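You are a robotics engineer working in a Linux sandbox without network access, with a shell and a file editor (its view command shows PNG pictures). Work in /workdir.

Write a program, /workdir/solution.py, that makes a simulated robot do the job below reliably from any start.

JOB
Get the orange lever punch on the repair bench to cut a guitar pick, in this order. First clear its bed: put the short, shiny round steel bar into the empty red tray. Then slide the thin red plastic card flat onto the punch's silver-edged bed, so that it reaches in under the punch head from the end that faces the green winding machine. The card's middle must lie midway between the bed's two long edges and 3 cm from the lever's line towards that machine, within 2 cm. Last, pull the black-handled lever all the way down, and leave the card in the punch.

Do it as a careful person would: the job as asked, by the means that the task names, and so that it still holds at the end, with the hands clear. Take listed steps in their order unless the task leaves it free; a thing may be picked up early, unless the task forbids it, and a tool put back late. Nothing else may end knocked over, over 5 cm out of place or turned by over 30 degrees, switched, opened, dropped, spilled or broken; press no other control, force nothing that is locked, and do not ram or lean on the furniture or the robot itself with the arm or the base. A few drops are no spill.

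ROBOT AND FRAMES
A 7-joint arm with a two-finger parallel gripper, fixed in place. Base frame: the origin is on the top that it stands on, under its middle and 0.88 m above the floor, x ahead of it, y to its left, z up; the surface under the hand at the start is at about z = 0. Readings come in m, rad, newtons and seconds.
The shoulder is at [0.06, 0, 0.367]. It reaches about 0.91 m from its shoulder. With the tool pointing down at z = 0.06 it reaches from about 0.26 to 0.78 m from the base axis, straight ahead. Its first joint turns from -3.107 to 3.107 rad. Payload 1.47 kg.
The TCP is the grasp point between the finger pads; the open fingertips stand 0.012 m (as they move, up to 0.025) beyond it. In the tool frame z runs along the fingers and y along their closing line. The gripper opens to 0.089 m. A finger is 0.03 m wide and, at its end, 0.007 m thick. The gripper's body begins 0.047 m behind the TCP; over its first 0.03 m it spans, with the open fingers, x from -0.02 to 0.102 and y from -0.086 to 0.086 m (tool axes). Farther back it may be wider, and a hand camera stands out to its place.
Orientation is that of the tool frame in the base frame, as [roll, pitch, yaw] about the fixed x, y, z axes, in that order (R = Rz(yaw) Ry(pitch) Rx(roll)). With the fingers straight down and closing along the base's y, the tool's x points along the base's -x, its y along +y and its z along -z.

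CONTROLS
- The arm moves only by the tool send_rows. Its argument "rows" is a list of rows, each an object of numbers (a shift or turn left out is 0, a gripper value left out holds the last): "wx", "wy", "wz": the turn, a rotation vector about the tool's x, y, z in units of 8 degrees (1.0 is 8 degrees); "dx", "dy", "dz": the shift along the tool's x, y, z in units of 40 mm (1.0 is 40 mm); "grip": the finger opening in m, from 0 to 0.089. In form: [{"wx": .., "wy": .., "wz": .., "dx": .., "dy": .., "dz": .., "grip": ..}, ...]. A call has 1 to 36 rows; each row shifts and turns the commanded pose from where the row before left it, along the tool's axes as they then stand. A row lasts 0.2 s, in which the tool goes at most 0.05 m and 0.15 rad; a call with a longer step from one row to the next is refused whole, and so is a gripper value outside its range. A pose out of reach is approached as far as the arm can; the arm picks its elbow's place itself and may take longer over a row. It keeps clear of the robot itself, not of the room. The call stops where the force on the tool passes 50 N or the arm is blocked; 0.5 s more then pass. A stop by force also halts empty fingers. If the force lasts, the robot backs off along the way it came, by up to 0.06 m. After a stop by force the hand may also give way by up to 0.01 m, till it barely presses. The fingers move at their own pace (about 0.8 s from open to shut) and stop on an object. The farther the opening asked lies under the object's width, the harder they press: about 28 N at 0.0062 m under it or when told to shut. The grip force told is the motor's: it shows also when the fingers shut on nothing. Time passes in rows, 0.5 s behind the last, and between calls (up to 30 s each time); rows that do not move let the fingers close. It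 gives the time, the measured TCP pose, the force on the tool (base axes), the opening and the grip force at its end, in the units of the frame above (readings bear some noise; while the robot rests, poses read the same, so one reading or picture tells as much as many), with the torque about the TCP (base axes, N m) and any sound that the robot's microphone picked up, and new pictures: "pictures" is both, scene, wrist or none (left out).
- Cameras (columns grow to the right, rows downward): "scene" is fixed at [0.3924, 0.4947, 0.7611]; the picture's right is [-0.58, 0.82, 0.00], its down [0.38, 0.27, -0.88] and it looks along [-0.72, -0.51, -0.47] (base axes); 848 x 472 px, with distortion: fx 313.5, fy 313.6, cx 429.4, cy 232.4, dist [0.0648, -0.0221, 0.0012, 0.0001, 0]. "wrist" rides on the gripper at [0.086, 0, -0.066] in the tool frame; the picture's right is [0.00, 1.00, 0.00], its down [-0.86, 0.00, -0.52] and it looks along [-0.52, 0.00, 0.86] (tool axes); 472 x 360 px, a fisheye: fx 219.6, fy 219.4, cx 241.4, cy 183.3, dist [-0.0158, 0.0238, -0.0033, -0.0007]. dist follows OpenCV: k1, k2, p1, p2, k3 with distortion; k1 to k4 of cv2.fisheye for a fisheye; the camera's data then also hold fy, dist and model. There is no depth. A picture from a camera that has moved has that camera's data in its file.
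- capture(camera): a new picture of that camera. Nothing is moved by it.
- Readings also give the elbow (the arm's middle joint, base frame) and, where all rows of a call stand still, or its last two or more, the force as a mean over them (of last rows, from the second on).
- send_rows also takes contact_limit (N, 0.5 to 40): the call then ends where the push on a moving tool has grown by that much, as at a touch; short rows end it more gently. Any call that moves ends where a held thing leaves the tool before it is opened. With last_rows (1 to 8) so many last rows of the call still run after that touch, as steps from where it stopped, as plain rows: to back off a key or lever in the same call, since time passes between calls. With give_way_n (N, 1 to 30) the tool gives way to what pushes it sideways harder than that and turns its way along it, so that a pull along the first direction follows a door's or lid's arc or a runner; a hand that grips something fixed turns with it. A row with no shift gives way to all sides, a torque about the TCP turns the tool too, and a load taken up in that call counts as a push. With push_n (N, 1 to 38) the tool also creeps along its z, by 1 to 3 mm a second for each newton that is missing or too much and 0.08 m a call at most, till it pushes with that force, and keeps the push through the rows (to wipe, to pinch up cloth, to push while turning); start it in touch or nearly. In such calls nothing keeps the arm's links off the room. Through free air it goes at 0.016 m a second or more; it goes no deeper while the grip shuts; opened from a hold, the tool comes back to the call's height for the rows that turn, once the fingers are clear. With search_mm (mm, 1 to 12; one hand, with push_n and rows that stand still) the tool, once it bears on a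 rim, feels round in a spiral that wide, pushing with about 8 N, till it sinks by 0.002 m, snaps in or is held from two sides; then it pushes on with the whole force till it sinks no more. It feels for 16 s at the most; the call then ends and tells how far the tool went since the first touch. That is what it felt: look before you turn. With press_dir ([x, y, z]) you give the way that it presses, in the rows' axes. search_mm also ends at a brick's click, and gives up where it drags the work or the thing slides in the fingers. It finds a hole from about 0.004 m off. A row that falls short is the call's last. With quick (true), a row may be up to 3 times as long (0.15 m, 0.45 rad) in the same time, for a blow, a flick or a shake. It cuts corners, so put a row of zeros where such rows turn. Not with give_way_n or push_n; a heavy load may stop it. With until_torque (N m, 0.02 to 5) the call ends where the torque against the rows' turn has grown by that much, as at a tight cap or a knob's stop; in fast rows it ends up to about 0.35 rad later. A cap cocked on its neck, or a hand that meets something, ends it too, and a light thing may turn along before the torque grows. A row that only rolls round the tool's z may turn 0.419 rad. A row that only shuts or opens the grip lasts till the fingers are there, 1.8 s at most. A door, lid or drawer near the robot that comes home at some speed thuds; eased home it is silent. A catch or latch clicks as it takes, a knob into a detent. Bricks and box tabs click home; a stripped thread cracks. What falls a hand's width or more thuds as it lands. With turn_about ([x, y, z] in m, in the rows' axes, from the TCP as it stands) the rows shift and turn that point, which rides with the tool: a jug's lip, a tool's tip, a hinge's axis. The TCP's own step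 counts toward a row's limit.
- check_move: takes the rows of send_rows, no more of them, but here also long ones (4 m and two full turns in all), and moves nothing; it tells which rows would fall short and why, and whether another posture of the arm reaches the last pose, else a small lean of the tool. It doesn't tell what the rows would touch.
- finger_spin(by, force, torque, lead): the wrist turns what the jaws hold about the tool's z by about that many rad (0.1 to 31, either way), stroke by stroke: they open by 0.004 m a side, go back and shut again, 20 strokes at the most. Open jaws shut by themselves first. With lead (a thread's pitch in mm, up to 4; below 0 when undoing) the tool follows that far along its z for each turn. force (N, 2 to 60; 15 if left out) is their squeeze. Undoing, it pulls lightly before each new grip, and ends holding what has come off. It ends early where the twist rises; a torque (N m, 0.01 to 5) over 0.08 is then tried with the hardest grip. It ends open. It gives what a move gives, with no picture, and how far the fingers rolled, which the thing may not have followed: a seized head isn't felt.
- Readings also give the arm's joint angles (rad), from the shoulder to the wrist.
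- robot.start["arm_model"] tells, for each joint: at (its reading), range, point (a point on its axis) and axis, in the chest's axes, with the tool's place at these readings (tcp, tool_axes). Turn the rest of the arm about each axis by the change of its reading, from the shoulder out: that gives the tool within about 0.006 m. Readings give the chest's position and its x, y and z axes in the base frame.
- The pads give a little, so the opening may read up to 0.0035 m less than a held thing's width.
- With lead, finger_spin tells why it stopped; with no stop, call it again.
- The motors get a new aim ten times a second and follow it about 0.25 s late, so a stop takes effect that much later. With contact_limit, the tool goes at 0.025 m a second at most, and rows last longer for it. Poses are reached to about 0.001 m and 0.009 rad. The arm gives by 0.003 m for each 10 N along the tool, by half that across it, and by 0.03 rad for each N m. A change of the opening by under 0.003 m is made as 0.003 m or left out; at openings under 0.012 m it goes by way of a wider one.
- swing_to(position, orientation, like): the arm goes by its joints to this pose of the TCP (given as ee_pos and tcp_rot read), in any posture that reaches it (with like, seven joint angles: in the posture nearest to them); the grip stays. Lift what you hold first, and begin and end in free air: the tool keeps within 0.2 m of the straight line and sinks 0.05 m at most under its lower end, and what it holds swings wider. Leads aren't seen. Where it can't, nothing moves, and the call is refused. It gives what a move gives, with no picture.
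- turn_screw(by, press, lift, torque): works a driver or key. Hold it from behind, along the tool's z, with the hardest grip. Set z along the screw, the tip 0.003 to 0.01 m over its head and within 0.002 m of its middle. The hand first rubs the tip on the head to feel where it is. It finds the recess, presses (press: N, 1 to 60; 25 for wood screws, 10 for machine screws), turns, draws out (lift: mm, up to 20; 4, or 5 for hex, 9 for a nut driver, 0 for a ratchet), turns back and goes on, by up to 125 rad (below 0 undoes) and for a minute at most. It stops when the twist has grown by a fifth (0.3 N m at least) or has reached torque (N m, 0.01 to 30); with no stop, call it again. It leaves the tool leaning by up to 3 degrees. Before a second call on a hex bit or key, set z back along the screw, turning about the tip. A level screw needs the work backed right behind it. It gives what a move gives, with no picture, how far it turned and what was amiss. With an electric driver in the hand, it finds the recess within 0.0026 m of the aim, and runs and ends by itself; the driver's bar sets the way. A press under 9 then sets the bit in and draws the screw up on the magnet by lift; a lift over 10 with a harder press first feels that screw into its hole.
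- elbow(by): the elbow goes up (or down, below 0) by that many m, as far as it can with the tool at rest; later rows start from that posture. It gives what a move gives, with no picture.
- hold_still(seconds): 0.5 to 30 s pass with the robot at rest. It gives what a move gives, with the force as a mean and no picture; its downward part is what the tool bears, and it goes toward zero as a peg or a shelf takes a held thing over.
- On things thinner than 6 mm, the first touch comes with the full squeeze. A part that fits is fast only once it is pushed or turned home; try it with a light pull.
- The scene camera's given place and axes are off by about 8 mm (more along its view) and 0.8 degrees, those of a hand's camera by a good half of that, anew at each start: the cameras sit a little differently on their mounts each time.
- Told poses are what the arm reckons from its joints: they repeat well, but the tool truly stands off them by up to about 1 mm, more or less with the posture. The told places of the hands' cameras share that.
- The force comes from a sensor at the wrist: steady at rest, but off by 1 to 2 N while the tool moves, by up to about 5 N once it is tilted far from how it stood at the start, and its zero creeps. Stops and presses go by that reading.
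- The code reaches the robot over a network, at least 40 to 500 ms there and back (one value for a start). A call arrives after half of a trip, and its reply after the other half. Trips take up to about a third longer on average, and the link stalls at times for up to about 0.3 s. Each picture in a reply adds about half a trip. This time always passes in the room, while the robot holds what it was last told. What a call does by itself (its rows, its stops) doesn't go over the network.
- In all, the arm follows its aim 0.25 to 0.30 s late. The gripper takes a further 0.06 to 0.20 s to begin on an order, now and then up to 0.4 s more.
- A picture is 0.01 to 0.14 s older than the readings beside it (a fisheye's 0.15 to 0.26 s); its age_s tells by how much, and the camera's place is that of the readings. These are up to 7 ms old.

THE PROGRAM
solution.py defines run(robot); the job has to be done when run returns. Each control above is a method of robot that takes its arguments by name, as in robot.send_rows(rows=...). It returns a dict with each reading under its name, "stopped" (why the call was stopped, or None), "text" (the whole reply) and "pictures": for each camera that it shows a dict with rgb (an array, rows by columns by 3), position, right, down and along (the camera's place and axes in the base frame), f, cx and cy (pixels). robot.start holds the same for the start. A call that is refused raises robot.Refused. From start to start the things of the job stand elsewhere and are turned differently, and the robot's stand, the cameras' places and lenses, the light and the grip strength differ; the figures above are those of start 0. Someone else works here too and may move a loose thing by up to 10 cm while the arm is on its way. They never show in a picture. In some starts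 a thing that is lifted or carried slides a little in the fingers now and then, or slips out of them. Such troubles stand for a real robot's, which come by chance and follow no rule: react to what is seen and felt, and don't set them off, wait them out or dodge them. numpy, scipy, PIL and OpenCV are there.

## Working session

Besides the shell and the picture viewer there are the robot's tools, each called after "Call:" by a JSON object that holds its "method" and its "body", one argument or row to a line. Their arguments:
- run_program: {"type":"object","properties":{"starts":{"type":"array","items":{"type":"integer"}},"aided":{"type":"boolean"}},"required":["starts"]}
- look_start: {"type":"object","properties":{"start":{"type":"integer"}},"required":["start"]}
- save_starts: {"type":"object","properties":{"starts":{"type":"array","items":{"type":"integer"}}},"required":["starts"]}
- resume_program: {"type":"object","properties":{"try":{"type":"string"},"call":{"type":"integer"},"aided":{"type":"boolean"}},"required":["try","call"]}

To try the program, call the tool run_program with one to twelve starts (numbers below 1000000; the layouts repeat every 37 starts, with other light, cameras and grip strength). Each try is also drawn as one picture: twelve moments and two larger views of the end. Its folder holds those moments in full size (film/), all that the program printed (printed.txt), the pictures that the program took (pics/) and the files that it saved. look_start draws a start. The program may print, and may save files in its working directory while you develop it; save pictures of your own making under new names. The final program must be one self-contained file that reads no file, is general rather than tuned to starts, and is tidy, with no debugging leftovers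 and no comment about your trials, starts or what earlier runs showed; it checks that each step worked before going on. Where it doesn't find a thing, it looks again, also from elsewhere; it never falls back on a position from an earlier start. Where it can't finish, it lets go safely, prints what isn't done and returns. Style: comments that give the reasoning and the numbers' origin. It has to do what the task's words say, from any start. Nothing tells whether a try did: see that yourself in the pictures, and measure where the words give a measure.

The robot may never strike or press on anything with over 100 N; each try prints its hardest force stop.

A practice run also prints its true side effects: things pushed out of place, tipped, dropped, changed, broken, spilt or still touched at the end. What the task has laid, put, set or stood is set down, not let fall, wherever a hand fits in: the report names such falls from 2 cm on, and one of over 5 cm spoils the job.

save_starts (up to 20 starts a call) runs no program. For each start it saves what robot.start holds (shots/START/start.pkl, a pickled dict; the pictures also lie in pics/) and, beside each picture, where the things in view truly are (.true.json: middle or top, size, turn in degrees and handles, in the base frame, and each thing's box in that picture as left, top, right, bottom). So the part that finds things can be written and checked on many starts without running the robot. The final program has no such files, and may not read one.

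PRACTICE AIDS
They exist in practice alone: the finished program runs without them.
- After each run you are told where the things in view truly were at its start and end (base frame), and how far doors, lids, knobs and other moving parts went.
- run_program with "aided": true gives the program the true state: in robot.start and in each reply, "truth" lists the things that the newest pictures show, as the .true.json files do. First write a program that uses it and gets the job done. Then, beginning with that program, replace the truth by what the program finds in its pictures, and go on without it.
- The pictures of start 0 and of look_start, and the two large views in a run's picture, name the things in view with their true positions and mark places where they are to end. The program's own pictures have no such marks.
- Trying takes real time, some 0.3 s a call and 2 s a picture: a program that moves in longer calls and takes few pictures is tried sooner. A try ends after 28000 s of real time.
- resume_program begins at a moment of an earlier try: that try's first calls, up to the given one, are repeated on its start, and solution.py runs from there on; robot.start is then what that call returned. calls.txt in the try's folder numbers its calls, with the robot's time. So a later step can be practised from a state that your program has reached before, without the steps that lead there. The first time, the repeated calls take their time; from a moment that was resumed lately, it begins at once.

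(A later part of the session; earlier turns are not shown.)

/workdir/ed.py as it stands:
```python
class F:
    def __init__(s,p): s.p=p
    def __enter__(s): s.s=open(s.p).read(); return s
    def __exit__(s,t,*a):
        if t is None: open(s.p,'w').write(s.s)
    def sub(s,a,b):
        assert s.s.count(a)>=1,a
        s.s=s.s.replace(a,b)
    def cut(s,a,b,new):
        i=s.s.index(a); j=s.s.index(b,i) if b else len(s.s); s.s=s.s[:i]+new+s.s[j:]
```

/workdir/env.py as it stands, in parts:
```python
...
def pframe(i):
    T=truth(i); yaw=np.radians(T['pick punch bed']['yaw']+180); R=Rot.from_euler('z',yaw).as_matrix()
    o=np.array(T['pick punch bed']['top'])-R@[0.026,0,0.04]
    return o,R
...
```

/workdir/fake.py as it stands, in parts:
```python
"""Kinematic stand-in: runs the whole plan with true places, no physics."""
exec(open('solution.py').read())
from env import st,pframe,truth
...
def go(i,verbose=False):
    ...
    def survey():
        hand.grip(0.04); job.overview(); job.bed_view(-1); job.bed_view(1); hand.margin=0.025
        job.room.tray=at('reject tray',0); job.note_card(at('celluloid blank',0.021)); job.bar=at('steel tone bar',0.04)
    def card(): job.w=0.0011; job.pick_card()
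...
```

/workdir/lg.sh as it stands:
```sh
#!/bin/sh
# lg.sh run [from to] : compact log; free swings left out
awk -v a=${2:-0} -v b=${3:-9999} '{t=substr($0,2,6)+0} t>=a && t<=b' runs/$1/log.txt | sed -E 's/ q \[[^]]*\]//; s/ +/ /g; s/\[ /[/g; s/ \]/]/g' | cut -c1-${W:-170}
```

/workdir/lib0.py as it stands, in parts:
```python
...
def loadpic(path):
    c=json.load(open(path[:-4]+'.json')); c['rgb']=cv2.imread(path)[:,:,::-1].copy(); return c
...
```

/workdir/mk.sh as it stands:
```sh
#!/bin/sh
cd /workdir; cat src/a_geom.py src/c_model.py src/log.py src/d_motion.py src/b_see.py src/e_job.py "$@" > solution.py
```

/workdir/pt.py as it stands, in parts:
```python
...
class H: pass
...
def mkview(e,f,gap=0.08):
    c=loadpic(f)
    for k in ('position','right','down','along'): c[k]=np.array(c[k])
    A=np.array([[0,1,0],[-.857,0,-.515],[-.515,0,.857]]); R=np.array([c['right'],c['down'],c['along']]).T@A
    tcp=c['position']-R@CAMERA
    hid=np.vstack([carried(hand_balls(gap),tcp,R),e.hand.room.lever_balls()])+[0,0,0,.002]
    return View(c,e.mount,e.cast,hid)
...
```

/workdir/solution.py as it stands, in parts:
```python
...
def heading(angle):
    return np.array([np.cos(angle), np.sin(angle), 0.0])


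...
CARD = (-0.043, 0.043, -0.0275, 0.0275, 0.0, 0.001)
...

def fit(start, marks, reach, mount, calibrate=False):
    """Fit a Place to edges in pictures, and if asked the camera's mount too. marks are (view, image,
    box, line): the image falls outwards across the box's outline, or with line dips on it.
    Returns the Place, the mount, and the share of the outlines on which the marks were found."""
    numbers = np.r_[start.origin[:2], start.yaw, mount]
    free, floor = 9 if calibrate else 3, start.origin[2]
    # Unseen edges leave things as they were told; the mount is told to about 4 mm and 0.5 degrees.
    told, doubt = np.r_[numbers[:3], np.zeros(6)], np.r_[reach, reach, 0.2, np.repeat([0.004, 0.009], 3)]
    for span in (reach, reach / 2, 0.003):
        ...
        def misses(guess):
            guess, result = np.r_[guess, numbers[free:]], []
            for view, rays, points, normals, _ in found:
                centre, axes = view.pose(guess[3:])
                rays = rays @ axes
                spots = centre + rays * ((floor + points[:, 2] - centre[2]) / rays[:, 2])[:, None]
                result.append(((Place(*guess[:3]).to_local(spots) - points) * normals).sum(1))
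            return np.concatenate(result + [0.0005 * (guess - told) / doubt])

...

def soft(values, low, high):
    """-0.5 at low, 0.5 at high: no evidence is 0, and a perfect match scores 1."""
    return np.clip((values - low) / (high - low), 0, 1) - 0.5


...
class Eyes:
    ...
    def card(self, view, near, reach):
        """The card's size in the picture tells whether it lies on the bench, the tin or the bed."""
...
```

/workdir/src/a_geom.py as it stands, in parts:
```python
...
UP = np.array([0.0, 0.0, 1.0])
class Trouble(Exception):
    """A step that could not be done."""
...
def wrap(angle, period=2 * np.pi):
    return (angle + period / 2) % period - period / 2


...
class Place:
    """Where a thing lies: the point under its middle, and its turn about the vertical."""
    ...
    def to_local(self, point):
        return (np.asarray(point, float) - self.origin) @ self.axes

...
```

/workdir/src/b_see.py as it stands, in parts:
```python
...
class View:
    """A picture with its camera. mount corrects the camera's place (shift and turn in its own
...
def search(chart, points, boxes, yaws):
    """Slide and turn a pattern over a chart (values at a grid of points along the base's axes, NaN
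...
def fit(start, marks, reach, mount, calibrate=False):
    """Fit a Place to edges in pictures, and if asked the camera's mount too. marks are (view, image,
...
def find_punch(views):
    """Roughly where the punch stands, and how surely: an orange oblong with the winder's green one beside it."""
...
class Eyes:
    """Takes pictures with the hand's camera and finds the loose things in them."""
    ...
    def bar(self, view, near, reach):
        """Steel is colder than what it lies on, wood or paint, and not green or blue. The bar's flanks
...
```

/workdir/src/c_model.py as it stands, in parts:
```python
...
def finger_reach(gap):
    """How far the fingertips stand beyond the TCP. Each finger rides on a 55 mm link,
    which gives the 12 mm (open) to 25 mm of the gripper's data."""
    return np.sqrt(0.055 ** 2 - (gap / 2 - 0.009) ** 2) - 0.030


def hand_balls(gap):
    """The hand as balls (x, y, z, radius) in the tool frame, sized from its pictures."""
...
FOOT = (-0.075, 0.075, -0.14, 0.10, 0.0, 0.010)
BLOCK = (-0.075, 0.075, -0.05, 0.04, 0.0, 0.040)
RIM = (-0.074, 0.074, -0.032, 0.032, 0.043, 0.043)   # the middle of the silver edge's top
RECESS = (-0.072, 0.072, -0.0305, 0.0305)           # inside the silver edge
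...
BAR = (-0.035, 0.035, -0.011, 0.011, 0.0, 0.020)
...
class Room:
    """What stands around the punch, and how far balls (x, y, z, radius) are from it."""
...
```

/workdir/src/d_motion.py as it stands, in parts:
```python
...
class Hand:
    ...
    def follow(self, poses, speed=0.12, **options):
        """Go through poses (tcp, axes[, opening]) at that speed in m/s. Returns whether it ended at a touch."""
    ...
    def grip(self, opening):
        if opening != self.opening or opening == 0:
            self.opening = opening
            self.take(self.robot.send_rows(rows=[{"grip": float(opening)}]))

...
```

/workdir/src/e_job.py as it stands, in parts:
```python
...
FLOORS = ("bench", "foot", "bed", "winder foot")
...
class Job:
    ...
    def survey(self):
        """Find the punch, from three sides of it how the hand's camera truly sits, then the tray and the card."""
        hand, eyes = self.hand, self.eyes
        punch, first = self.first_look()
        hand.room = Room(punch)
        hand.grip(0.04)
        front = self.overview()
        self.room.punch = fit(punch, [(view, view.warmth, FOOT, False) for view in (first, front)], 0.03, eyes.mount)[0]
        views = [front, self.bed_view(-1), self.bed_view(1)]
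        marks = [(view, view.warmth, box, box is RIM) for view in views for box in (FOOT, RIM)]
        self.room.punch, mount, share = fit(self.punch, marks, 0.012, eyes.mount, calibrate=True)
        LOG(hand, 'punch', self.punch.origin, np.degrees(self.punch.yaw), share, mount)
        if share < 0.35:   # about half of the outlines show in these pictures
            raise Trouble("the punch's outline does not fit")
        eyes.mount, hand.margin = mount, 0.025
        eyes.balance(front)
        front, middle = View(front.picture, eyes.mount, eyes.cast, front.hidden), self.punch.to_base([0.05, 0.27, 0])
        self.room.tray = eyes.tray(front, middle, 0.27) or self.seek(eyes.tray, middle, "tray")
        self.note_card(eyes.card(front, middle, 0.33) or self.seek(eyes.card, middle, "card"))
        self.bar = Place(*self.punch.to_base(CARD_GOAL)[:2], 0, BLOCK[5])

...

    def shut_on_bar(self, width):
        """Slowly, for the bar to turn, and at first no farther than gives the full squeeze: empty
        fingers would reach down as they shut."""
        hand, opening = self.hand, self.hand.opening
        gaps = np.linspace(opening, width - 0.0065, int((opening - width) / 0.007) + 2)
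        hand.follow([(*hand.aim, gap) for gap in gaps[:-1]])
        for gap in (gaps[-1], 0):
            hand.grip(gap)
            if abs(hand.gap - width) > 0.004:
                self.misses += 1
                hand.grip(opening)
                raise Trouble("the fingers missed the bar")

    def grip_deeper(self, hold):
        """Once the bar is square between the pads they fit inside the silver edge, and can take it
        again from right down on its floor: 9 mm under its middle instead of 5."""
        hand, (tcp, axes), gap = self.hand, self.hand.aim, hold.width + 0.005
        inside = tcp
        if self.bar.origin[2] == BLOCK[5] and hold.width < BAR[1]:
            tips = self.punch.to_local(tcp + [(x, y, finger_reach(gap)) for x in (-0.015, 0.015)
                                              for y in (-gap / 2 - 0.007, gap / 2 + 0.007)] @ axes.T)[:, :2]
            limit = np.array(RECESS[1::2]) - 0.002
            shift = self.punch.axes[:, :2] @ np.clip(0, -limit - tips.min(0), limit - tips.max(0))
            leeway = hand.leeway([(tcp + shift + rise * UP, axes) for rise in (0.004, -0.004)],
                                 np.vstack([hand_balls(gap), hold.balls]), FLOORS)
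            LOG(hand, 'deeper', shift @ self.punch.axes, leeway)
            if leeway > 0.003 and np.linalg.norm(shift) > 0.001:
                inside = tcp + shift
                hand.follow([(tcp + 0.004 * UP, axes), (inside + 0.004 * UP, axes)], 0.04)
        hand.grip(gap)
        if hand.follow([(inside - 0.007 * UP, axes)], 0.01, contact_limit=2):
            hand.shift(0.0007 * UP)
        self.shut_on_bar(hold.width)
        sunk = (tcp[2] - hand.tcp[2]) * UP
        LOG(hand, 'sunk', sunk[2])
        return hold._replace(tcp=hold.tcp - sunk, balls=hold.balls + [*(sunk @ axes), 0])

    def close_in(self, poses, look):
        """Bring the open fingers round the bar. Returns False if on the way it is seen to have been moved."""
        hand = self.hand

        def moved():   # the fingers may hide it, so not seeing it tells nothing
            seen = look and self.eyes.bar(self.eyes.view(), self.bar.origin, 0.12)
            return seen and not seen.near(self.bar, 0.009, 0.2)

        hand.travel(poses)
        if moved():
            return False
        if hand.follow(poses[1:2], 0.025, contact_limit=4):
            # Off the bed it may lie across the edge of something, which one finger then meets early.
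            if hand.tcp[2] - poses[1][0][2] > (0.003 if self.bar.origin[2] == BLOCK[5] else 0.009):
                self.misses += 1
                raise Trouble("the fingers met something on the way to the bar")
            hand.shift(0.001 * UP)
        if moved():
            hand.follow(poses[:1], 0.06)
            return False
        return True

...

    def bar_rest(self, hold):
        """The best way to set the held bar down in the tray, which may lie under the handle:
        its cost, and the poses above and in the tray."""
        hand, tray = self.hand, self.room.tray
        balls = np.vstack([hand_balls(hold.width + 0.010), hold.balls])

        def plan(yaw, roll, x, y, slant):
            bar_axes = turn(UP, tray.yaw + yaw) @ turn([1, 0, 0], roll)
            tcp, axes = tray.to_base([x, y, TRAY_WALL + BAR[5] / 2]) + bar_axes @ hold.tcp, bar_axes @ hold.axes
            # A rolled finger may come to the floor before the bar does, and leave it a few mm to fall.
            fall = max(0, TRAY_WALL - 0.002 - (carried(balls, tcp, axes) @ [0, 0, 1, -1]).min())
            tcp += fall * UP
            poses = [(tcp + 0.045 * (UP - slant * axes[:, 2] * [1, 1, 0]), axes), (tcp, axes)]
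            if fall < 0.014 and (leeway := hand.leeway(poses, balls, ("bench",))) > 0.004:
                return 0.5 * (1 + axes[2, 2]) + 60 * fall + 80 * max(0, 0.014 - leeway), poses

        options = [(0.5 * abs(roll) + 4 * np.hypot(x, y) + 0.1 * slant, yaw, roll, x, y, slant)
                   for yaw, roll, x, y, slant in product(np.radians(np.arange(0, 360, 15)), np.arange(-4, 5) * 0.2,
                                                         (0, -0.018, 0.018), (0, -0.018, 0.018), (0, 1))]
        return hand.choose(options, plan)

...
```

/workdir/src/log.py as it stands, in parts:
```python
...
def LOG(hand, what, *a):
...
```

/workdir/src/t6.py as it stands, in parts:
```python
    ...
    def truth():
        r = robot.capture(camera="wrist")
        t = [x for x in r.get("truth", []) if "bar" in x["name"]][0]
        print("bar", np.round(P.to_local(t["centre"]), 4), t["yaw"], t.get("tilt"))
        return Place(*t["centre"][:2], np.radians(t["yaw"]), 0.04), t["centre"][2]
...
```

```bash
cd /workdir && for r in 224 242; do echo == $r; W=190 ./lg.sh 026_start$r 19 175 | grep -v "choose bar_rest\|route" | tail -32; done; echo == 233;  W=150 ./lg.sh 026_start233 19 175 | grep -v "route" | grep "choose bar_g\|deeper\|sunk"; W=150 ./lg.sh 026_start233 19 175 | tail -8
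```

```text
== 224
[22.7] move [-0.0793 0.0279 0.2418] z[-0.03 -0.07 -1.] err [-0.2 0.3 -0.4] F [-0.1 -0. -0.2] gap 0.0799 
[24.0] move [0.0907 0.0208 0.1993] z[-0. 0.01 -1.] err [0.7 0.8 -0.7] F [-0.3 -0.1 -0.1] gap 0.0799 
[24.0] punch [0.1907 -0.4401 0.] 0.2384 0.5269 [0.006 0.0033 -0.007 -0.0004 0.0004 0.0126]
[24.0] see 0.065 at [0.0732 0.1864 0.] yaw -8.5 score 0.84 share 0.67
[24.0] see 0.065 at [0.0731 0.1864 0.] yaw -8.5 score 0.42 share 0.62
[24.0] see 0.043 at [-0.1544 0.236 0.] yaw -89.7 score 0.91 share 0.55
[24.0] see 0.043 at [-0.1397 0.2407 0.021] yaw -89.9 score 0.95 share 0.87
[24.0] see 0.043 at [-0.1264 0.2443 0.04] yaw 89.7 score 0.87 share 0.53
[24.0] choose look_at. 0.541 0.0 0.0 0.16
[25.8] move [2.520e-02 -1.000e-04 2.003e-01] z[-0. 0. -1.] err [-0.8 -0.1 0.3] F [0. 0.1 -0.1] gap 0.0799 
[25.8] see 0.034 at [0.0259 0.0127 0.004] yaw 87.4 score 0.71 share 0.88
[25.8] see 0.034 at [0.037 0.0053 0.04] yaw 87.5 score 0.82 share 0.58
[25.8] choose bar_gras 1.6343 1.0 0.0 0.0 0.0 0.384 -1.0
[46.9] move [2.580e-02 -1.000e-04 2.002e-01] z[-0. 0. -1.] err [-0.2 -0.1 0.2] F [0.1 0.1 0.] gap 0.0872 
[48.1] move [0.0699 0.0056 0.138] z[-0.19 0.06 -0.98] err [0.3 -0.4 0.5] F [0.2 -0. 0.1] gap 0.0872 
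[49.2] move [0.0586 0.0043 0.123] z[-0.38 0.02 -0.93] err [-0.5 0.1 0.1] F [0.2 -0. 0.4] gap 0.0872 
[49.2] see 0.034 at [-0.0108 0.0249 0.004] yaw -76.3 score 0.53 share 0.33
[49.2] see 0.034 at [0.0354 0.0072 0.04] yaw 85.1 score 0.79 share 0.58
[52.4] move [0.0365 0.0049 0.0671] z[-0.38 0.02 -0.93] err [-0.2 -0.4 -0.1] F [0.1 -0.3 -0.1] gap 0.0872 
[52.4] see 0.034 at [-0.0494 -0.0184 0.004] yaw 54.7 score 0.55 share 0.25
[52.4] see 0.034 at [0.0365 0.006 0.04] yaw -86.8 score 0.61 share 0.79
[54.2] move [0.0369 0.0049 0.0673] z[-0.38 0.02 -0.93] err [0.2 -0.4 0.1] F [0.1 -0.3 0.] gap 0.0713 
[55.5] move [0.037 0.0048 0.0675] z[-0.38 0.02 -0.93] err [0.3 -0.5 0.3] F [0.1 -0.2 0.8] gap 0.0707 
[56.9] move [0.037 0.0049 0.0675] z[-0.38 0.02 -0.93] err [0.3 -0.4 0.3] F [-0. -0.2 0.1] gap 0.0707 
[57.9] move [0.037 0.0049 0.0675] z[-0.38 0.02 -0.93] err [0.3 -0.4 0.3] F [-0. -0.4 0.] gap 0.0748 
[59.3] move [0.0365 0.0042 0.0624] z[-0.38 0.02 -0.93] err [-0.1 -1.1 2.2] F [1. -3.4 -2.7] gap 0.0753 STOP stopped in row 4: the force on the tool changed by as much as was asked; the com 
[60.1] move [0.0363 0.0043 0.0628] z[-0.38 0.02 -0.93] err [-0.2 0.1 -0.3] F [0.9 -5.5 -5.] gap 0.0753 
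[61.0] move [0.0364 0.0043 0.0628] z[-0.38 0.02 -0.93] err [-0.1 0.1 -0.3] F [0.8 -5.4 -5.] gap 0.0753 
[66.6] move [0.0369 0.0032 0.0638] z[-0.38 0.02 -0.93] err [0.4 -1. 0.7] F [-0. -4.4 -2.1] gap 0.0732 
[72.2] move [0.0369 0.0032 0.0638] z[-0.38 0.02 -0.93] err [0.4 -1. 0.7] F [-0.1 -4.1 -1.3] gap 0.0732 
[72.2] sunk 0.0034
[73.8] move [0.0418 0.003 0.0659] z[-0.39 0.06 -0.92] err [-17.9 -2.3 -31.3] F [0.8 -0.1 0.6] gap 0.0829 STOP stopped in row 5: the force on the tool passed its limit at 59 N (the readings a
== 242
[19.9] move [0.0016 0.0654 0.2327] z[0.07 0.04 -1.] err [0.3 -0.3 0.1] F [-0.1 0.1 0.] gap 0.0799 
[22.0] move [0.0896 0.0201 0.1995] z[-0. 0. -1.] err [-0.4 0.1 -0.5] F [-0.1 0.1 -0.1] gap 0.0799 
[22.0] punch [0.4728 -0.1516 0.] 41.0692 0.4236 [0.0107 -0.0114 -0.0079 0.0457 0.0267 -0.0671]
[22.0] see 0.065 at [0.0217 0.2968 0.] yaw -9.3 score 0.95 share 0.97
[22.0] see 0.065 at [0.0217 0.2969 0.] yaw -9.3 score 0.43 share 0.97
[22.0] see 0.043 at [-0.1564 0.2518 0.] yaw 89.8 score 0.88 share 0.49
[22.0] see 0.043 at [-0.1432 0.2509 0.021] yaw 89.5 score 0.93 share 0.80
[22.0] see 0.043 at [-0.1316 0.2558 0.04] yaw 89.1 score 0.92 share 0.59
[22.0] choose look_at. 0.5272 0.0 0.0 0.16
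[24.5] move [2.710e-02 2.000e-04 2.001e-01] z[-0. 0. -1.] err [1.1 0.2 0.1] F [0.1 0. -0.1] gap 0.0799 
[24.5] see 0.034 at [0.0547 -0.0264 0.004] yaw 64.3 score 0.78 share 0.54
[24.5] see 0.034 at [0.0653 -0.0225 0.04] yaw 63.1 score 0.78 share 0.88
[24.5] choose bar_gras 0.906 0.0 -0.5236 0.0 0.0 0.2094 -1.0
[39.1] move [0.0255 -0.0002 0.2] z[-0. 0. -1.] err [-0.5 -0.2 0.] F [0.1 0.1 -0.1] gap 0.0589 
[40.2] move [0.0676 -0.021 0.1612] z[-0.1 -0.08 -0.99] err [-0.2 -0.3 -0.1] F [-0.2 0.1 -0.3] gap 0.0589 
[41.1] move [0.0769 -0.0152 0.1308] z[-0.17 -0.12 -0.98] err [0.4 0. 0.1] F [-0.3 -0.2 0.2] gap 0.0589 
[41.1] see 0.034 at [0.0444 -0.0133 0.004] yaw 61.4 score 0.52 share 0.48
[41.1] see 0.034 at [0.073 -0.0098 0.04] yaw 60.6 score 0.82 share 0.96
[41.1] choose look_at. 0.5486 0.0 0.0 0.16
[42.6] move [0.0648 -0.0221 0.2001] z[0. -0. -1.] err [-0.5 0.4 0.1] F [0.1 0.1 -0.1] gap 0.0589 
[43.8] move [0.065 -0.022 0.1999] z[0. -0. -1.] err [-0.3 0.5 -0.1] F [0.2 0.1 -0.1] gap 0.0799 
[43.8] see 0.034 at [0.0466 -0.0181 0.004] yaw 61.2 score 0.74 share 0.50
[43.8] see 0.034 at [0.0664 -0.0192 0.04] yaw 61.0 score 0.81 share 0.92
[43.8] choose bar_gras 0.7628 0.0 -0.2618 0.0 0.0 0.384 -1.0
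[56.4] move [0.0649 -0.022 0.1999] z[0. -0. -1.] err [-0.4 0.5 -0.1] F [-0.1 -0.1 -0.2] gap 0.0467 
[57.9] move [0.0833 -0.0017 0.1287] z[-0.26 -0.27 -0.93] err [-0.2 -0.2 -0.2] F [0.3 0.3 0.1] gap 0.0467 
[60.8] move [0.0717 -0.0135 0.088] z[-0.27 -0.27 -0.93] err [3.8 4.2 14.7] F [-0.4 -0.2 0.9] gap 0.0473 STOP stopped in row 12: the force on the tool changed by as much as was asked; the co 
== 233
[22.2] choose bar_gras 1.3213 0.0 0.7854 0.02 0.0 0.0 -1.0
[66.6] deeper [0. 0. 0.] 0.0072
[74.5] sunk 0.0031
[76.5] move [0.0755 -0.0015 0.0999] z[0. -0. -1.] err [-0.5 0.1 0.4] F [0.1 0.1 -1.] gap 0.0221 
[76.5] choose bar_rest 1.1063 5.7596 -0.2 0.0 0.0 0.0
[76.5] route 0.0909 66.0
[76.5] route 0.0909 79.0
[76.5] route 0.0909 56.0
[76.5] route 0.0 71.0
[81.7] move [0.1203 0.0403 0.154] z[0.08 0.13 -0.99] err [0.2 0. 0.3] F [-0.1 0.2 -0.9] gap 0.0221 
[83.4] move [0.1223 0.1094 0.1113] z[-0.06 0.11 -0.99] err [2.3 -8. 4.5] F [0.3 1.5 -0.8] gap 0.0 STOP the held thing left the tool; the commanded pos
```

```bash
cd /workdir && ls runs/026_start224/film runs/026_start224/pics runs/026_start242/film; cat sheet.py
```

```text
runs/026_start224/film:
00_0s.png
01_6s.png
02_14s.png
03_20s.png
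04_26s.png
05_47s.png
06_47s.png
07_52s.png
08_58s.png
09_67s.png
10_72s.png
11_74s.png

runs/026_start224/pics:
000_scene.json
000_scene.png
000_wrist.json
000_wrist.png
006_wrist.json
006_wrist.png
010_wrist.json
010_wrist.png
015_wrist.json
015_wrist.png
018_wrist.json
018_wrist.png
023_wrist.json
023_wrist.png
026_wrist.json
026_wrist.png

runs/026_start242/film:
00_0s.png
01_6s.png
02_6s.png
03_13s.png
04_13s.png
05_20s.png
06_20s.png
07_39s.png
08_39s.png
09_56s.png
10_56s.png
11_61s.png
import sys,cv2,glob,numpy as np
# sheet.py out scale cols files...
out,sc,cols=sys.argv[1],float(sys.argv[2]),int(sys.argv[3])
T=[]
for f in sys.argv[4:]:
    im=cv2.imread(f); im=cv2.resize(im,None,fx=sc,fy=sc,interpolation=cv2.INTER_CUBIC if sc>1 else cv2.INTER_AREA)
    cv2.putText(im,'/'.join(f.split('/')[-3::2])[:-4],(4,16),0,0.5,(0,255,255),1); T.append(im)
h=max(t.shape[0] for t in T); w=max(t.shape[1] for t in T)
T=[cv2.copyMakeBorder(t,0,h-t.shape[0],0,w-t.shape[1],0) for t in T]
while len(T)%cols: T.append(T[0]*0)
cv2.imwrite(out,np.vstack([np.hstack(T[k:k+cols]) for k in range(0,len(T),cols)]))
```

```bash
cd /workdir && cat > /tmp/g4.py <<'E'
import glob,re
for f in sorted(glob.glob('runs/*/log.txt')):
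    if f<'runs/011': continue
    g=None; t0=None; n=0
    for l in open(f):
        t=float(l[1:7]) if l[0]=='[' else t
        if 'choose bar_gras' in l: g=l.split()[-6:]; g=' '.join(f'{float(x):.2g}' for x in g); t0=None
        m=re.search(r'gap ([\d.]+)',l)
        if g and m and ' move ' in l:
            gap=float(m.group(1)); z=float(re.search(r'move\s+\[\s*(\S+)\s+(\S+)\s+([^\s\]]+)',l).group(3))
            held=abs(gap-0.022)<0.0012 or abs(gap-0.07)<0.0012
            if t0 is None and held and z>0.085-0.03*(z0<0.05): t0=t
            if t0 is None: z0=z
            if t0 is not None and not held:
                what='SLIP' if 'left the tool' in l else 'test' if 'TEST' in l else 'ok'
                print(f[5:-8],f'{t-t0:5.0f}s',what,'|',g); g=None; t0=None
E
./py /tmp/g4.py | awk '{print}' | sort -k3,3 -k5,5 | cut -c1-80
```

```text
020_start154     9s SLIP | 0 0.79 -0.01 0 -0.21 1
025_start185    69s SLIP | 0 0 0.02 0 0.38 -1
025_start196    13s SLIP | 0 0 0 0 0.21 1
026_start233     7s SLIP | 0 0.79 0.02 0 0 -1
012_start21    15s ok | 0 0.79 -0.02 0.12 -0.56 1
012_start35    16s ok | 0 0 0 0 0 -1
012_start4    13s ok | 0 0.26 -0.02 0 0 1
013_start37    19s ok | 0 -0.52 0.01 0 0.21 -1
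013_start40    13s ok | 0 0.79 0.02 0 0.21 -1
013_start41    10s ok | 0 0.26 -0.01 0 0 1
013_start42    19s ok | 0 0.26 -0.02 0 0 1
013_start46    14s ok | 0 -0.79 0.02 0 0.21 -1
013_start48    11s ok | 0 0.79 0.02 0 0 -1
019_start116    22s ok | 0 0 0 0 -0.38 1
019_start117    13s ok | 0 0.79 0 0 -0.21 1
019_start131    10s ok | 0 -0.52 0.02 0 0.38 -1
019_start146    16s ok | 0 0 0 0 0.21 -1
020_start151    16s ok | 0 0.79 -0.02 0 -0.21 1
020_start154    18s ok | 0 -0.26 0 0 0 -1
020_start168    16s ok | 0 -0.79 0.01 0 0.21 -1
024_start185     8s ok | 0 0 0 0 -0.56 1
024_start188     8s ok | 0 0 0 0 0.21 -1
024_start190    20s ok | 0 0 -0.01 0 0 -1
024_start196    14s ok | 0 -0.26 0 0 0 -1
026_start222    36s ok | 0 -0.52 0.01 0 0.56 -1
026_start251    23s ok | 0 -0.79 0.01 0 0.56 -1
012_start1    24s ok | 1 0.21 0 0 0.21 -1
013_start39    61s ok | 1 0.21 0 0 0.21 -1
013_start43    25s ok | 1 -0.21 0 0 0.56 1
013_start44    12s ok | 1 0 0 0 0 -1
013_start45    11s ok | 1 0 0 0 0 -1
019_start113    22s ok | 1 0 0 0 0.21 -1
020_start149    26s ok | 1 0 -0.004 0 0.21 -1
020_start150    22s ok | 1 0 0 0 0.21 -1
025_start203    16s ok | 1 0 0 0 0.21 -1
026_start246    19s ok | 1 0 0 0 0.21 -1
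024_start185     7s test | 0 -0.26 0.02 0 0.38 -1
024_start188    15s test | 0 0.79 -0.02 0 -0.21 1
024_start190     8s test | 0 0.26 -0.02 0 0 1
024_start196    13s test | 0 0.79 0.02 0 0 -1
025_start185    11s test | 0 -0.52 0.01 0 0.56 -1
025_start196    13s test | 0 0.79 0.02 0 0 -1
025_start203    30s test | 1 0 0 0 0.21 -1
025_start209    10s test | 1 0 0 0 0.21 -1
```

```bash
cd /workdir && ./mk.sh && grep -h "punch  " runs/0[12]*/log.txt | awk '{$1=$1};1' | sed -E 's/.*\] ([-0-9.]+) ([0-9.]+) \[/\1 \2 [/' | sort -k2,2n | head -8; grep first runs/026_start242/log.txt; ./py sheet.py /tmp/s.png 1 3 runs/026_start242/pics/*wrist.png
```

```text
41.0692 0.4236 [ 0.0107 -0.0114 -0.0079 0.0457 0.0267 -0.0671]
359.8175 0.4462 [-0.0006 -0.0065 -0.0077 0.0086 0.0024 0.0001]
0.3659 0.4731 [ 0.0033 -0.0032 -0.007 0.0131 -0.0025 0.0029]
-0.4377 0.4957 [-0.0008 -0.0015 0.004 0.012 0.0066 -0.0069]
-0.4338 0.4991 [ 0.0033 -0.0011 0.0091 -0.0027 0.0022 0.0041]
0.0333 0.5009 [-0.0019 -0.0001 0.0095 -0.0042 0.0016 0.0009]
90.1318 0.5043 [-0.0002 -0.0086 -0.0099 0.0172 -0.0148 0.0061]
45.3215 0.5113 [ 0.0026 -0.0069 -0.001 0.0056 0.0069 0.0072]
[   0.0] first  0.9422
```

View /tmp/s.png

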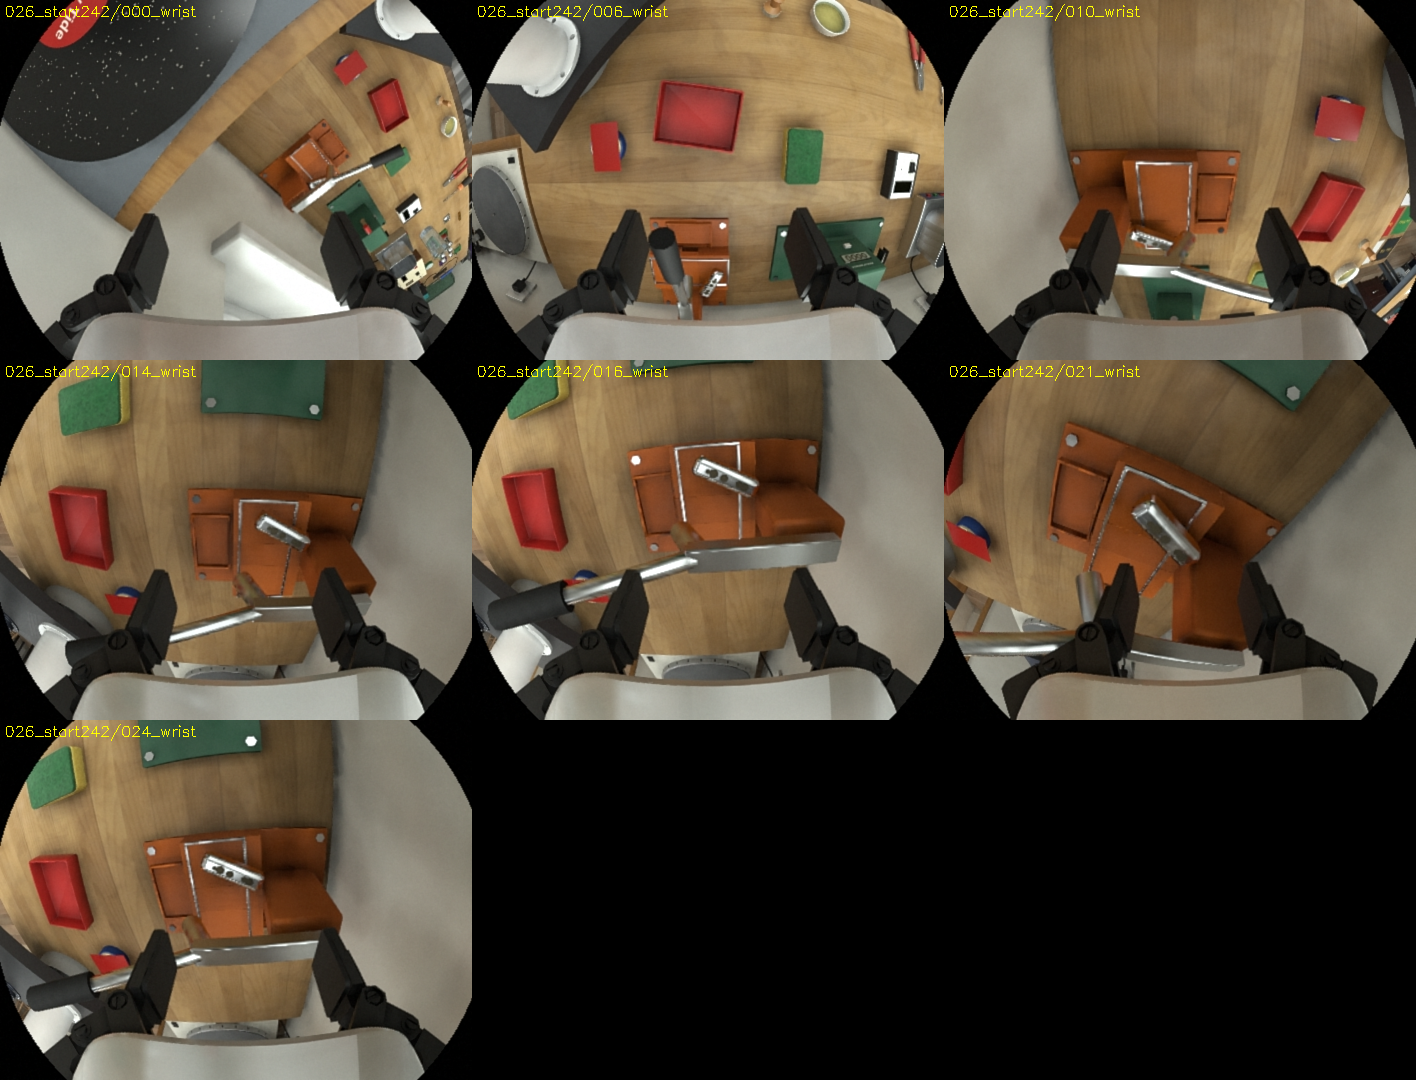

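```bash
cd /workdir && cat > /tmp/c1.py <<'E'
exec(open('pt.py').read())
def load(run):
    i=int(run.split('start')[1]); o,Rp=pframe(i); P=Place(o[0],o[1],np.arctan2(Rp[1,0],Rp[0,0]))
    def pic(f):
        c=loadpic(f)
        for k in ('position','right','down','along'): c[k]=np.array(c[k])
        return c
    fs=sorted(glob.glob(f'runs/{run}/pics/*wrist.png'))
    return P,pic(f'runs/{run}/pics/000_scene.png'),pic(fs[0]),fs[1:4]
def err(p,P): return f'{np.round(1000*P.to_local(p.origin)[:2])} {np.degrees(wrap(p.yaw-P.yaw)):.1f}'
if __name__=='__main__':
  for run in sys.argv[1:] or [r[5:] for r in sorted(glob.glob('runs/01[2-9]*')+glob.glob('runs/02*'))]:
    P,s,w,fs=load(run)
    if len(fs)<3: continue
    h=H(); first=View(w); p0,sc=find_punch([View(s),first]); h.room=Room(p0); e=Eyes(h)
    front=mkview(e,fs[0]); h.room.punch=p1=fit(p0,[(v,v.warmth,FOOT,False) for v in (first,front)],0.03,e.mount)[0]
    vs=[front,mkview(e,fs[1]),mkview(e,fs[2])]
    p2,m,share=fit(p1,[(v,v.warmth,b,b is RIM) for v in vs for b in (FOOT,RIM)],0.012,e.mount,calibrate=True)
    print(run,err(p0,P),'|',err(p1,P),'|',err(p2,P),f'{share:.2f}',np.round(1000*m),flush=True)
E
timeout 570 ./py /tmp/c1.py
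```

```text
012_start1 [12. 24.] -3.0 | [ 2. -8.] -0.3 | [0. 0.] -0.3 0.50 [ 1. -6.  5. -0. -1.  3.]
012_start21 [6. 8.] -3.0 | [-1.  4.] 0.1 | [0. 1.] 0.3 0.50 [ 3.  1. -7.  3.  3.  6.]
012_start35 [-8.  0.] 0.0 | [-10.  -1.] -0.4 | [-1. -1.] 0.1 0.58 [-2. -1.  8.  3.  5.  9.]
012_start4 [4. 0.] 0.0 | [-1. -5.] -0.2 | [ 2. -0.] -0.2 0.56 [ 2.  2. -2.  2. -4. -2.]
013_start37 [-4.  0.] 0.0 | [-6. -8.] -1.1 | [-1.  0.] -0.1 0.54 [  5.  -1.   6. -10.  -0. -10.]
013_start38 [-4.  8.] 0.0 | [-8. -6.] 0.0 | [-1. -2.] 0.1 0.50 [-2. -0. 10. -4.  2.  1.]
013_start39 [-2.  8.] 0.0 | [-3. -4.] -0.0 | [ 0. -1.] 0.1 0.53 [ 3. -2.  7.  2.  5. -2.]
013_start40 [-11.   7.] 0.0 | [-12.   1.] -0.2 | [-1.  0.] 0.2 0.55 [-1.  2.  7. -1. -6.  8.]
013_start41 [12. 24.] -3.0 | [7. 0.] 0.0 | [-0. -1.] -0.2 0.45 [-1. -6. -8.  9.  1. -0.]
013_start42 [ 0. -8.] 0.0 | [-1.  5.] 0.1 | [2. 0.] -0.1 0.57 [ 2.  3. -4.  5. -6. -5.]
013_start43 [-2.  0.] 0.0 | [-2. -4.] 0.3 | [-1.  0.] 0.2 0.53 [ 0. -4.  4.  2.  2.  2.]
013_start44 [ 4. 16.] 0.0 | [-8.  0.] -0.0 | [-2. -2.] -0.5 0.50 [-1. -2.  4. 13.  7. -8.]
013_start45 [-4.  0.] 0.0 | [-1. -3.] 1.0 | [-1. -2.] -0.1 0.54 [-3. -4.  4. 10.  0. -2.]
013_start46 [-4. 24.] -3.0 | [-1. -0.] 0.2 | [-0.  1.] -0.2 0.55 [ 4. -1.  3.  2.  6. -4.]
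013_start47 [-12.   0.] 0.0 | [-2. -0.] 0.1 | [-0. -1.] -0.0 0.55 [ 1. -0. -4.  3.  2.  0.]
013_start48 [-8. -4.] 3.0 | [0. 3.] -0.3 | [-1.  1.] 0.4 0.55 [-2. -3. 10. -0. -2.  2.]Traceback (most recent call last):
  File "/tmp/c1.py", line 13, in <module>
    P,s,w,fs=load(run)
             ~~~~^^^^^
  File "/tmp/c1.py", line 9, in load
    return P,pic(f'runs/{run}/pics/000_scene.png'),pic(fs[0]),fs[1:4]
             ~~~^^^^^^^^^^^^^^^^^^^^^^^^^^^^^^^^^^
  File "/tmp/c1.py", line 5, in pic
    c=loadpic(f)
  File "/workdir/lib0.py", line 56, in loadpic
    c=json.load(open(path[:-4]+'.json')); c['rgb']=cv2.imread(path)[:,:,::-1].copy(); return c
                ~~~~^^^^^^^^^^^^^^^^^^^
FileNotFoundError: [Errno 2] No such file or directory: 'runs/014_start47/pics/000_scene.json'
```

```bash
cd /workdir && sed -i "s/if len(fs)<3: continue/pass/; s/^    P,s,w,fs=load(run)/    if not glob.glob(f'runs\/{run}\/pics\/000_scene.json') or len(glob.glob(f'runs\/{run}\/pics\/*wrist.png'))<4: continue\n    P,s,w,fs=load(run)/" /tmp/c1.py && timeout 570 ./py /tmp/c1.py $(ls runs | grep "^01[5-9]\|^02")
```

```text
017_start38 [-4.  8.] 0.0 | [-8. -6.] 0.1 | [-2. -2.] 0.4 0.51 [-2.  0. 10. -5.  2.  3.]
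017_start39 [-2.  8.] 0.0 | [-4. -5.] 0.4 | [-0. -1.] -0.2 0.54 [ 3. -1.  8.  0.  7. -8.]
017_start4 [4. 0.] 0.0 | [-1. -5.] -0.2 | [ 2. -0.] -0.0 0.56 [ 2.  2. -2.  1. -6. -3.]
017_start40 [-11.   7.] 0.0 | [-12.   1.] -0.1 | [-1.  0.] 0.3 0.56 [-1.  1.  7.  0. -6. 10.]
019_start112 [12.  0.] 0.0 | [-4. -3.] -0.5 | [-1.  1.] -0.4 0.50 [ 3. -1.  9. -3.  2.  4.]
019_start113 [-2.  8.] 0.0 | [-1. -2.] 0.4 | [-0.  1.] -0.1 0.53 [ 4. -3. -0.  1. -3.  2.]
019_start116 [8. 8.] 0.0 | [ 2. -2.] 0.1 | [ 1. -1.] 0.1 0.54 [ 1.  1. -4. -4.  2. -2.]
019_start117 [-2.  0.] 0.0 | [-7. -6.] -0.7 | [ 0. -2.] -1.2 0.52 [  1.  -3.  -2.  29. -15.  -8.]
019_start131 [1. 7.] 0.0 | [-0. -4.] -0.2 | [ 1. -2.] 0.3 0.50 [ 3. -7. -1.  5.  7.  6.]
019_start146 [0. 0.] 0.0 | [-3. -5.] -0.1 | [0. 0.] -0.3 0.54 [ 3. -4. -1.  7. -4. -3.]
020_start149 [-4.  0.] 0.0 | [-1. -1.] 0.4 | [ 1. -1.] -0.3 0.54 [ 4. -7. -6. 17.  5.  1.]
020_start150 [-18.   0.] 0.0 | [-3. -5.] -0.1 | [ 1. -2.] -0.4 0.52 [ 6.  3. -3.  7.  6.  5.]
020_start151 [12.  7.] 0.0 | [-5. -4.] -0.5 | [-0.  1.] -0.0 0.52 [ 2. -2.  8. -0. -2. -3.]
020_start154 [6. 0.] 0.0 | [-3. -5.] 0.4 | [-1. -1.] -0.1 0.53 [ 3. -3.  3.  1.  6. -6.]
020_start168 [-5. 13.] 3.0 | [-7.  9.] 0.1 | [-0.  0.] 0.4 0.51 [-0.  7. -7.  4. -6. -3.]
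021_start168 [-5. 13.] 3.0 | [-8.  9.] 0.5 | [-0.  0.] 0.5 0.53 [ 0.  6. -6.  5. -2. -1.]
022_start114 [1. 7.] 0.0 | [ 1. -1.] 0.2 | [-0. -0.] 0.1 0.54 [-3. -2.  1.  4. -5. -2.]
023_start114 [1. 7.] 0.0 | [ 0. -1.] 0.1 | [-0. -0.] 0.5 0.54 [-3.  1.  1. -4. -4.  4.]
024_start185 [-4.  0.] 0.0 | [-3. -1.] 0.2 | [ 2. -1.] 0.1 0.57 [ 3.  1.  7. -1.  3.  2.]
024_start188 [1. 7.] 0.0 | [-2. -1.] -0.3 | [-1. -0.] -0.3 0.53 [ 2. -2.  4.  1.  3. -1.]
024_start190 [-8.  0.] 0.0 | [-5. -6.] 1.3 | [ 1. -1.] -0.0 0.55 [ 3.  1.  2. 12. -2. -3.]
024_start196 [ 16. -12.] 0.0 | [-6. 12.] -0.7 | [1. 1.] 0.0 0.54 [  1.  -6. -10.   7. -12.   4.]
025_start185 [-4.  0.] 0.0 | [-3. -1.] 0.2 | [ 2. -1.] 0.1 0.55 [3. 0. 7. 3. 2. 1.]
025_start196 [ 16. -12.] 0.0 | [-6. 13.] -0.5 | [1. 1.] 0.1 0.50 [  0.  -9. -10.  17. -14.   5.]
025_start203 [-20.   8.] 0.0 | [-6.  5.] 2.9 | [1. 1.] 0.0 0.53 [-0. -0. -7. 17.  2.  3.]
025_start209 [4. 8.] 0.0 | [-6. -2.] -0.4 | [ 0. -2.] 0.1 0.54 [-0. -2.  4. 10. -1.  6.]
026_start222 [4. 0.] 0.0 | [-1. -2.] -0.0 | [ 1. -1.] 0.1 0.54 [ 1.  0. -3. -2. -4.  9.]
026_start224 [6. 8.] 0.0 | [ 1. -3.] -0.3 | [ 1. -0.] 0.3 0.52 [ 6.  4. -7. -1.  1. 13.]
026_start227 [ 8. -8.] 0.0 | [-0. -3.] 0.4 | [1. 0.] 0.3 0.54 [  1.   2.   2. -10.  -3.   2.]
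026_start233 [ 8. -4.] 0.0 | [ 4. 10.] -0.1 | [-0.  1.] 0.0 0.51 [-3. -5. -4.  6.  3.  3.]
026_start242 [-22.  18.] 0.0 | [-13.   8.] 1.9 | [-13.  -2.] -3.9 0.42 [ 11. -12.  -8.  46.  26. -67.]
026_start246 [ 4. 24.] 0.0 | [-2. 14.] 1.0 | [ 1. -1.] 0.4 0.48 [ 3. -3. -7. 12. -3.  3.]
026_start251 [8. 0.] 0.0 | [-2. -2.] 0.3 | [ 1. -0.] -0.2 0.52 [ 3. -6. -2. 14. -2.  1.]
```

```bash
cd /workdir && cat > /tmp/c2.py <<'E'
src=open('/tmp/c1.py').read().split("if __name__")[0]; exec(src)
import time
sol=open('solution.py').read(); fsrc=sol[sol.index('def fit('):sol.index('def soft(')]
def variant(w,quad):
    s=fsrc.replace('def fit(','def f(')
    s=s.replace('[0.0005 * (guess - told) / doubt]',f'[np.tile(np.r_[[0.0005]*3,[{w}]*6] * (guess - told) / doubt,{quad})/np.sqrt({quad})]').replace('[:-9]',f'[:-9*{quad}]')
    g=dict(globals()); exec(s,g); return g['f']
V={'old':(variant(.0005,1),(0.012,)),'old2':(variant(.0005,1),(0.024,0.008)),'q1':(variant(.001,30),(0.012,)),'q1w':(variant(.001,30),(0.024,)),'q2w':(variant(.002,50),(0.024,)),'q2w2':(variant(.002,50),(0.024,0.008)),'q4w2':(variant(.004,100),(0.024,0.008))}
runs=[r[5:] for r in sorted(glob.glob('runs/013*')+glob.glob('runs/019*')+glob.glob('runs/02[0456]*'))][int(sys.argv[1])::2]
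res={k:[] for k in V}; rng=np.random.default_rng(1)
for run in runs:
    P,s,w,fs=load(run); h=H(); h.room=Room(P); e=Eyes(h); vs=[mkview(e,f) for f in fs]
    marks=[(v,v.warmth,b,b is RIM) for v in vs for b in (FOOT,RIM)]
    T=truth(int(run.split('start')[1])); card=np.array(T['celluloid blank']['centre'])
    for k in range(3):
        p=Place(*(P.origin+rng.uniform(0.008,0.02)*heading(rng.uniform(0,7)))[:2],P.yaw+rng.normal(0,0.03))
        for name,(f,reaches) in V.items():
            q,m=p,np.zeros(6)
            for r in reaches: q,m,share=f(q,marks,r,m,calibrate=True)
            v=vs[0]; c,_,_=fit(Place(*card[:2],P.yaw+np.pi/2,0.021),[(v,soft(v.redness,.1,.5),CARD,False)],0.008,m)
            res[name].append((1000*np.linalg.norm(q.origin-P.origin),abs(np.degrees(wrap(q.yaw-P.yaw))),share,1000*np.linalg.norm((c.origin-card)[:2])))
import pickle; pickle.dump(res,open(f'/tmp/c2_{sys.argv[1]}.pkl','wb'))
E
cat > /tmp/c3.py <<'E'
import pickle,numpy as np
a,b=[pickle.load(open(f'/tmp/c2_{k}.pkl','rb')) for k in (0,1)]
for k in a:
    r=np.array(a[k]+b[k]); bad=(r[:,0]>4)|(r[:,1]>1.3)
    print(f'{k:6s} n {len(r)} bad {bad.sum()} pos rms {np.sqrt((r[~bad,0]**2).mean()):.2f} max {r[~bad,0].max():.1f} yaw rms {np.sqrt((r[~bad,1]**2).mean()):.2f} max {r[~bad,1].max():.1f} card med {np.median(r[:,3]):.2f} p90 {np.percentile(r[:,3],90):.2f} share good min {r[~bad,2].min():.2f} bad',np.sort(r[bad,2])[::-1][:5].round(2))
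E
(timeout 570 ./py /tmp/c2.py 0 & timeout 570 ./py /tmp/c2.py 1; wait); ./py /tmp/c3.py
```

```text
old    n 114 bad 29 pos rms 1.48 max 2.7 yaw rms 0.25 max 0.9 card med 2.08 p90 8.37 share good min 0.48 bad [0.48 0.45 0.44 0.44 0.43]
old2   n 114 bad 0 pos rms 1.53 max 2.8 yaw rms 0.29 max 1.2 card med 1.74 p90 3.04 share good min 0.47 bad []
q1     n 114 bad 28 pos rms 1.47 max 2.8 yaw rms 0.25 max 1.0 card med 1.97 p90 7.73 share good min 0.48 bad [0.48 0.46 0.45 0.44 0.44]
q1w    n 114 bad 0 pos rms 1.52 max 2.7 yaw rms 0.27 max 0.9 card med 1.83 p90 3.14 share good min 0.49 bad []
q2w    n 114 bad 0 pos rms 1.51 max 2.7 yaw rms 0.26 max 0.9 card med 1.63 p90 3.18 share good min 0.49 bad []
q2w2   n 114 bad 0 pos rms 1.51 max 2.7 yaw rms 0.24 max 0.9 card med 1.75 p90 3.09 share good min 0.48 bad []
q4w2   n 114 bad 0 pos rms 1.49 max 2.6 yaw rms 0.22 max 0.7 card med 1.69 p90 3.18 share good min 0.48 bad []
```

```bash
cd /workdir && sed -i "s/^V=.*/V={'w':(variant(.0005,1),(0.025,)),'w1':(variant(.001,1),(0.025,)),'w2':(variant(.002,1),(0.025,)),'w30':(variant(.0005,1),(0.03,)),'q2':(variant(.002,50),(0.025,)),'q4':(variant(.004,100),(0.025,))}/; s/default_rng(1)/default_rng(2)/; s/uniform(0.008,0.02)/uniform(0.005,0.024)/" /tmp/c2.py; (timeout 570 ./py /tmp/c2.py 0 & timeout 570 ./py /tmp/c2.py 1; wait); ./py /tmp/c3.py
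```

```text
w      n 114 bad 0 pos rms 1.52 max 2.7 yaw rms 0.29 max 1.0 card med 1.84 p90 3.31 share good min 0.49 bad []
w1     n 114 bad 0 pos rms 1.52 max 2.7 yaw rms 0.29 max 1.0 card med 1.88 p90 3.64 share good min 0.49 bad []
w2     n 114 bad 0 pos rms 1.52 max 2.7 yaw rms 0.29 max 1.0 card med 1.72 p90 3.28 share good min 0.49 bad []
w30    n 114 bad 0 pos rms 1.53 max 2.7 yaw rms 0.28 max 0.9 card med 1.86 p90 3.70 share good min 0.48 bad []
q2     n 114 bad 0 pos rms 1.51 max 2.7 yaw rms 0.25 max 0.8 card med 1.61 p90 3.26 share good min 0.49 bad []
q4     n 114 bad 0 pos rms 1.50 max 2.6 yaw rms 0.23 max 0.7 card med 1.75 p90 3.26 share good min 0.49 bad []
```

```bash
cd /workdir && ./py - <<'E'
from ed import F
with F('src/e_job.py') as f:
    f.sub("marks, 0.012, eyes.mount, calibrate=True)","marks, 0.025, eyes.mount, calibrate=True)")
    f.sub('''        if share < 0.35:   # about half of the outlines show in these pictures
''','''        # About half of the outlines show in these pictures, and the mount is not off by over 2 degrees.
        if share < 0.4 or np.linalg.norm(mount[3:]) > 0.04:
''')
    f.cut('''    def shut_on_bar(self, width):''','''    def close_in(self''','''    def shut_on_bar(self, width, slack):
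        """Slowly, for the bar to turn, and at first no farther than gives the full squeeze: empty
        fingers would reach down as they shut."""
        hand, opening = self.hand, self.hand.opening
        gaps = np.linspace(opening, width - 0.0065, int((opening - width) / 0.007) + 2)
        hand.follow([(*hand.aim, gap) for gap in gaps[:-1]])
        for gap, allowed in ((gaps[-1], 0.004), (0, slack)):
            hand.grip(gap)
            if abs(hand.gap - width) > allowed:
                self.misses += 1
                hand.grip(opening)
                raise Trouble("the fingers missed the bar")

    def grip_deeper(self, hold):
        """Once the bar is square between the pads they fit inside the silver edge, and can take it
        again from right down on its floor: 9 mm under its middle instead of 5."""
        hand, (tcp, axes), width = self.hand, self.hand.aim, self.hand.gap
        gap, inside = hold.width + 0.005, tcp
        if self.bar.origin[2] == BLOCK[5]:
            tips = self.punch.to_local(tcp + [(x, y, finger_reach(gap)) for x in (-0.015, 0.015)
                                              for y in (-gap / 2 - 0.007, gap / 2 + 0.007)] @ axes.T)[:, :2]
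            limit = np.array(RECESS[1::2]) - 0.002
            shift = self.punch.axes[:, :2] @ np.clip(0, -limit - tips.min(0), limit - tips.max(0))
            leeway = hand.leeway([(tcp + shift + rise * UP, axes) for rise in (0.004, -0.004)],
                                 np.vstack([hand_balls(gap), hold.balls]), FLOORS)
            LOG(hand, 'deeper', shift @ self.punch.axes, leeway)
            if leeway < 0.003:   # astride the edge the fingers would clamp it together with the bar
                return hold
            if np.linalg.norm(shift) > 0.001:
                inside = tcp + shift
                hand.follow([(tcp + 0.004 * UP, axes), (inside + 0.004 * UP, axes)], 0.04)
        hand.grip(gap)
        if hand.follow([(inside - 0.007 * UP, axes)], 0.01, contact_limit=2):
            hand.shift(0.0007 * UP)
        self.shut_on_bar(width, 0.0015)
        sunk = (tcp[2] - hand.tcp[2]) * UP
        LOG(hand, 'sunk', sunk[2])
        return hold._replace(tcp=hold.tcp - sunk, balls=hold.balls + [*(sunk @ axes), 0])

''')
    f.cut('''        self.shut_on_bar(hold.width)
        self.hold = self.grip_deeper''','''    def bar_rest(self''','''        self.shut_on_bar(hold.width, 0.004)
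        self.hold = self.grip_deeper(hold) if hold.width < BAR[1] else hold   # from end to end it spans the bed
        hand.load, (tcp, axes) = self.hold.balls, hand.aim
        if hand.follow([(tcp + 0.008 * UP, axes)] + poses[3:], 0.025, contact_limit=12):
            hand.follow([(tcp, axes)], 0.025, contact_limit=12)
            hand.grip(opening)
            hand.load, self.hold, self.misses = hand.load[:0], None, self.misses + 1
            raise Trouble("the bar caught on something as it was lifted")

''')
E
grep -n "deeper" runs/0[12]*/log.txt | awk '{print $NF}' | sort -n | head -12 | tr '\n' ' '; grep -h -A1 -B1 "sunk" runs/02*/log.txt | grep -o "gap [0-9.]*" | sort | uniq -c
```

```text
0.0048 0.005 0.0052 0.0071 0.0071 0.0072 0.0073 0.0075 0.0077 0.008 0.0107 0.0126       2 gap 0.0199
      4 gap 0.0218
     22 gap 0.022
     12 gap 0.0221
      4 gap 0.07
      2 gap 0.0701
      2 gap 0.0703
      2 gap 0.0709
      1 gap 0.0718
      1 gap 0.0729
      1 gap 0.0732
      1 gap 0.0829
```

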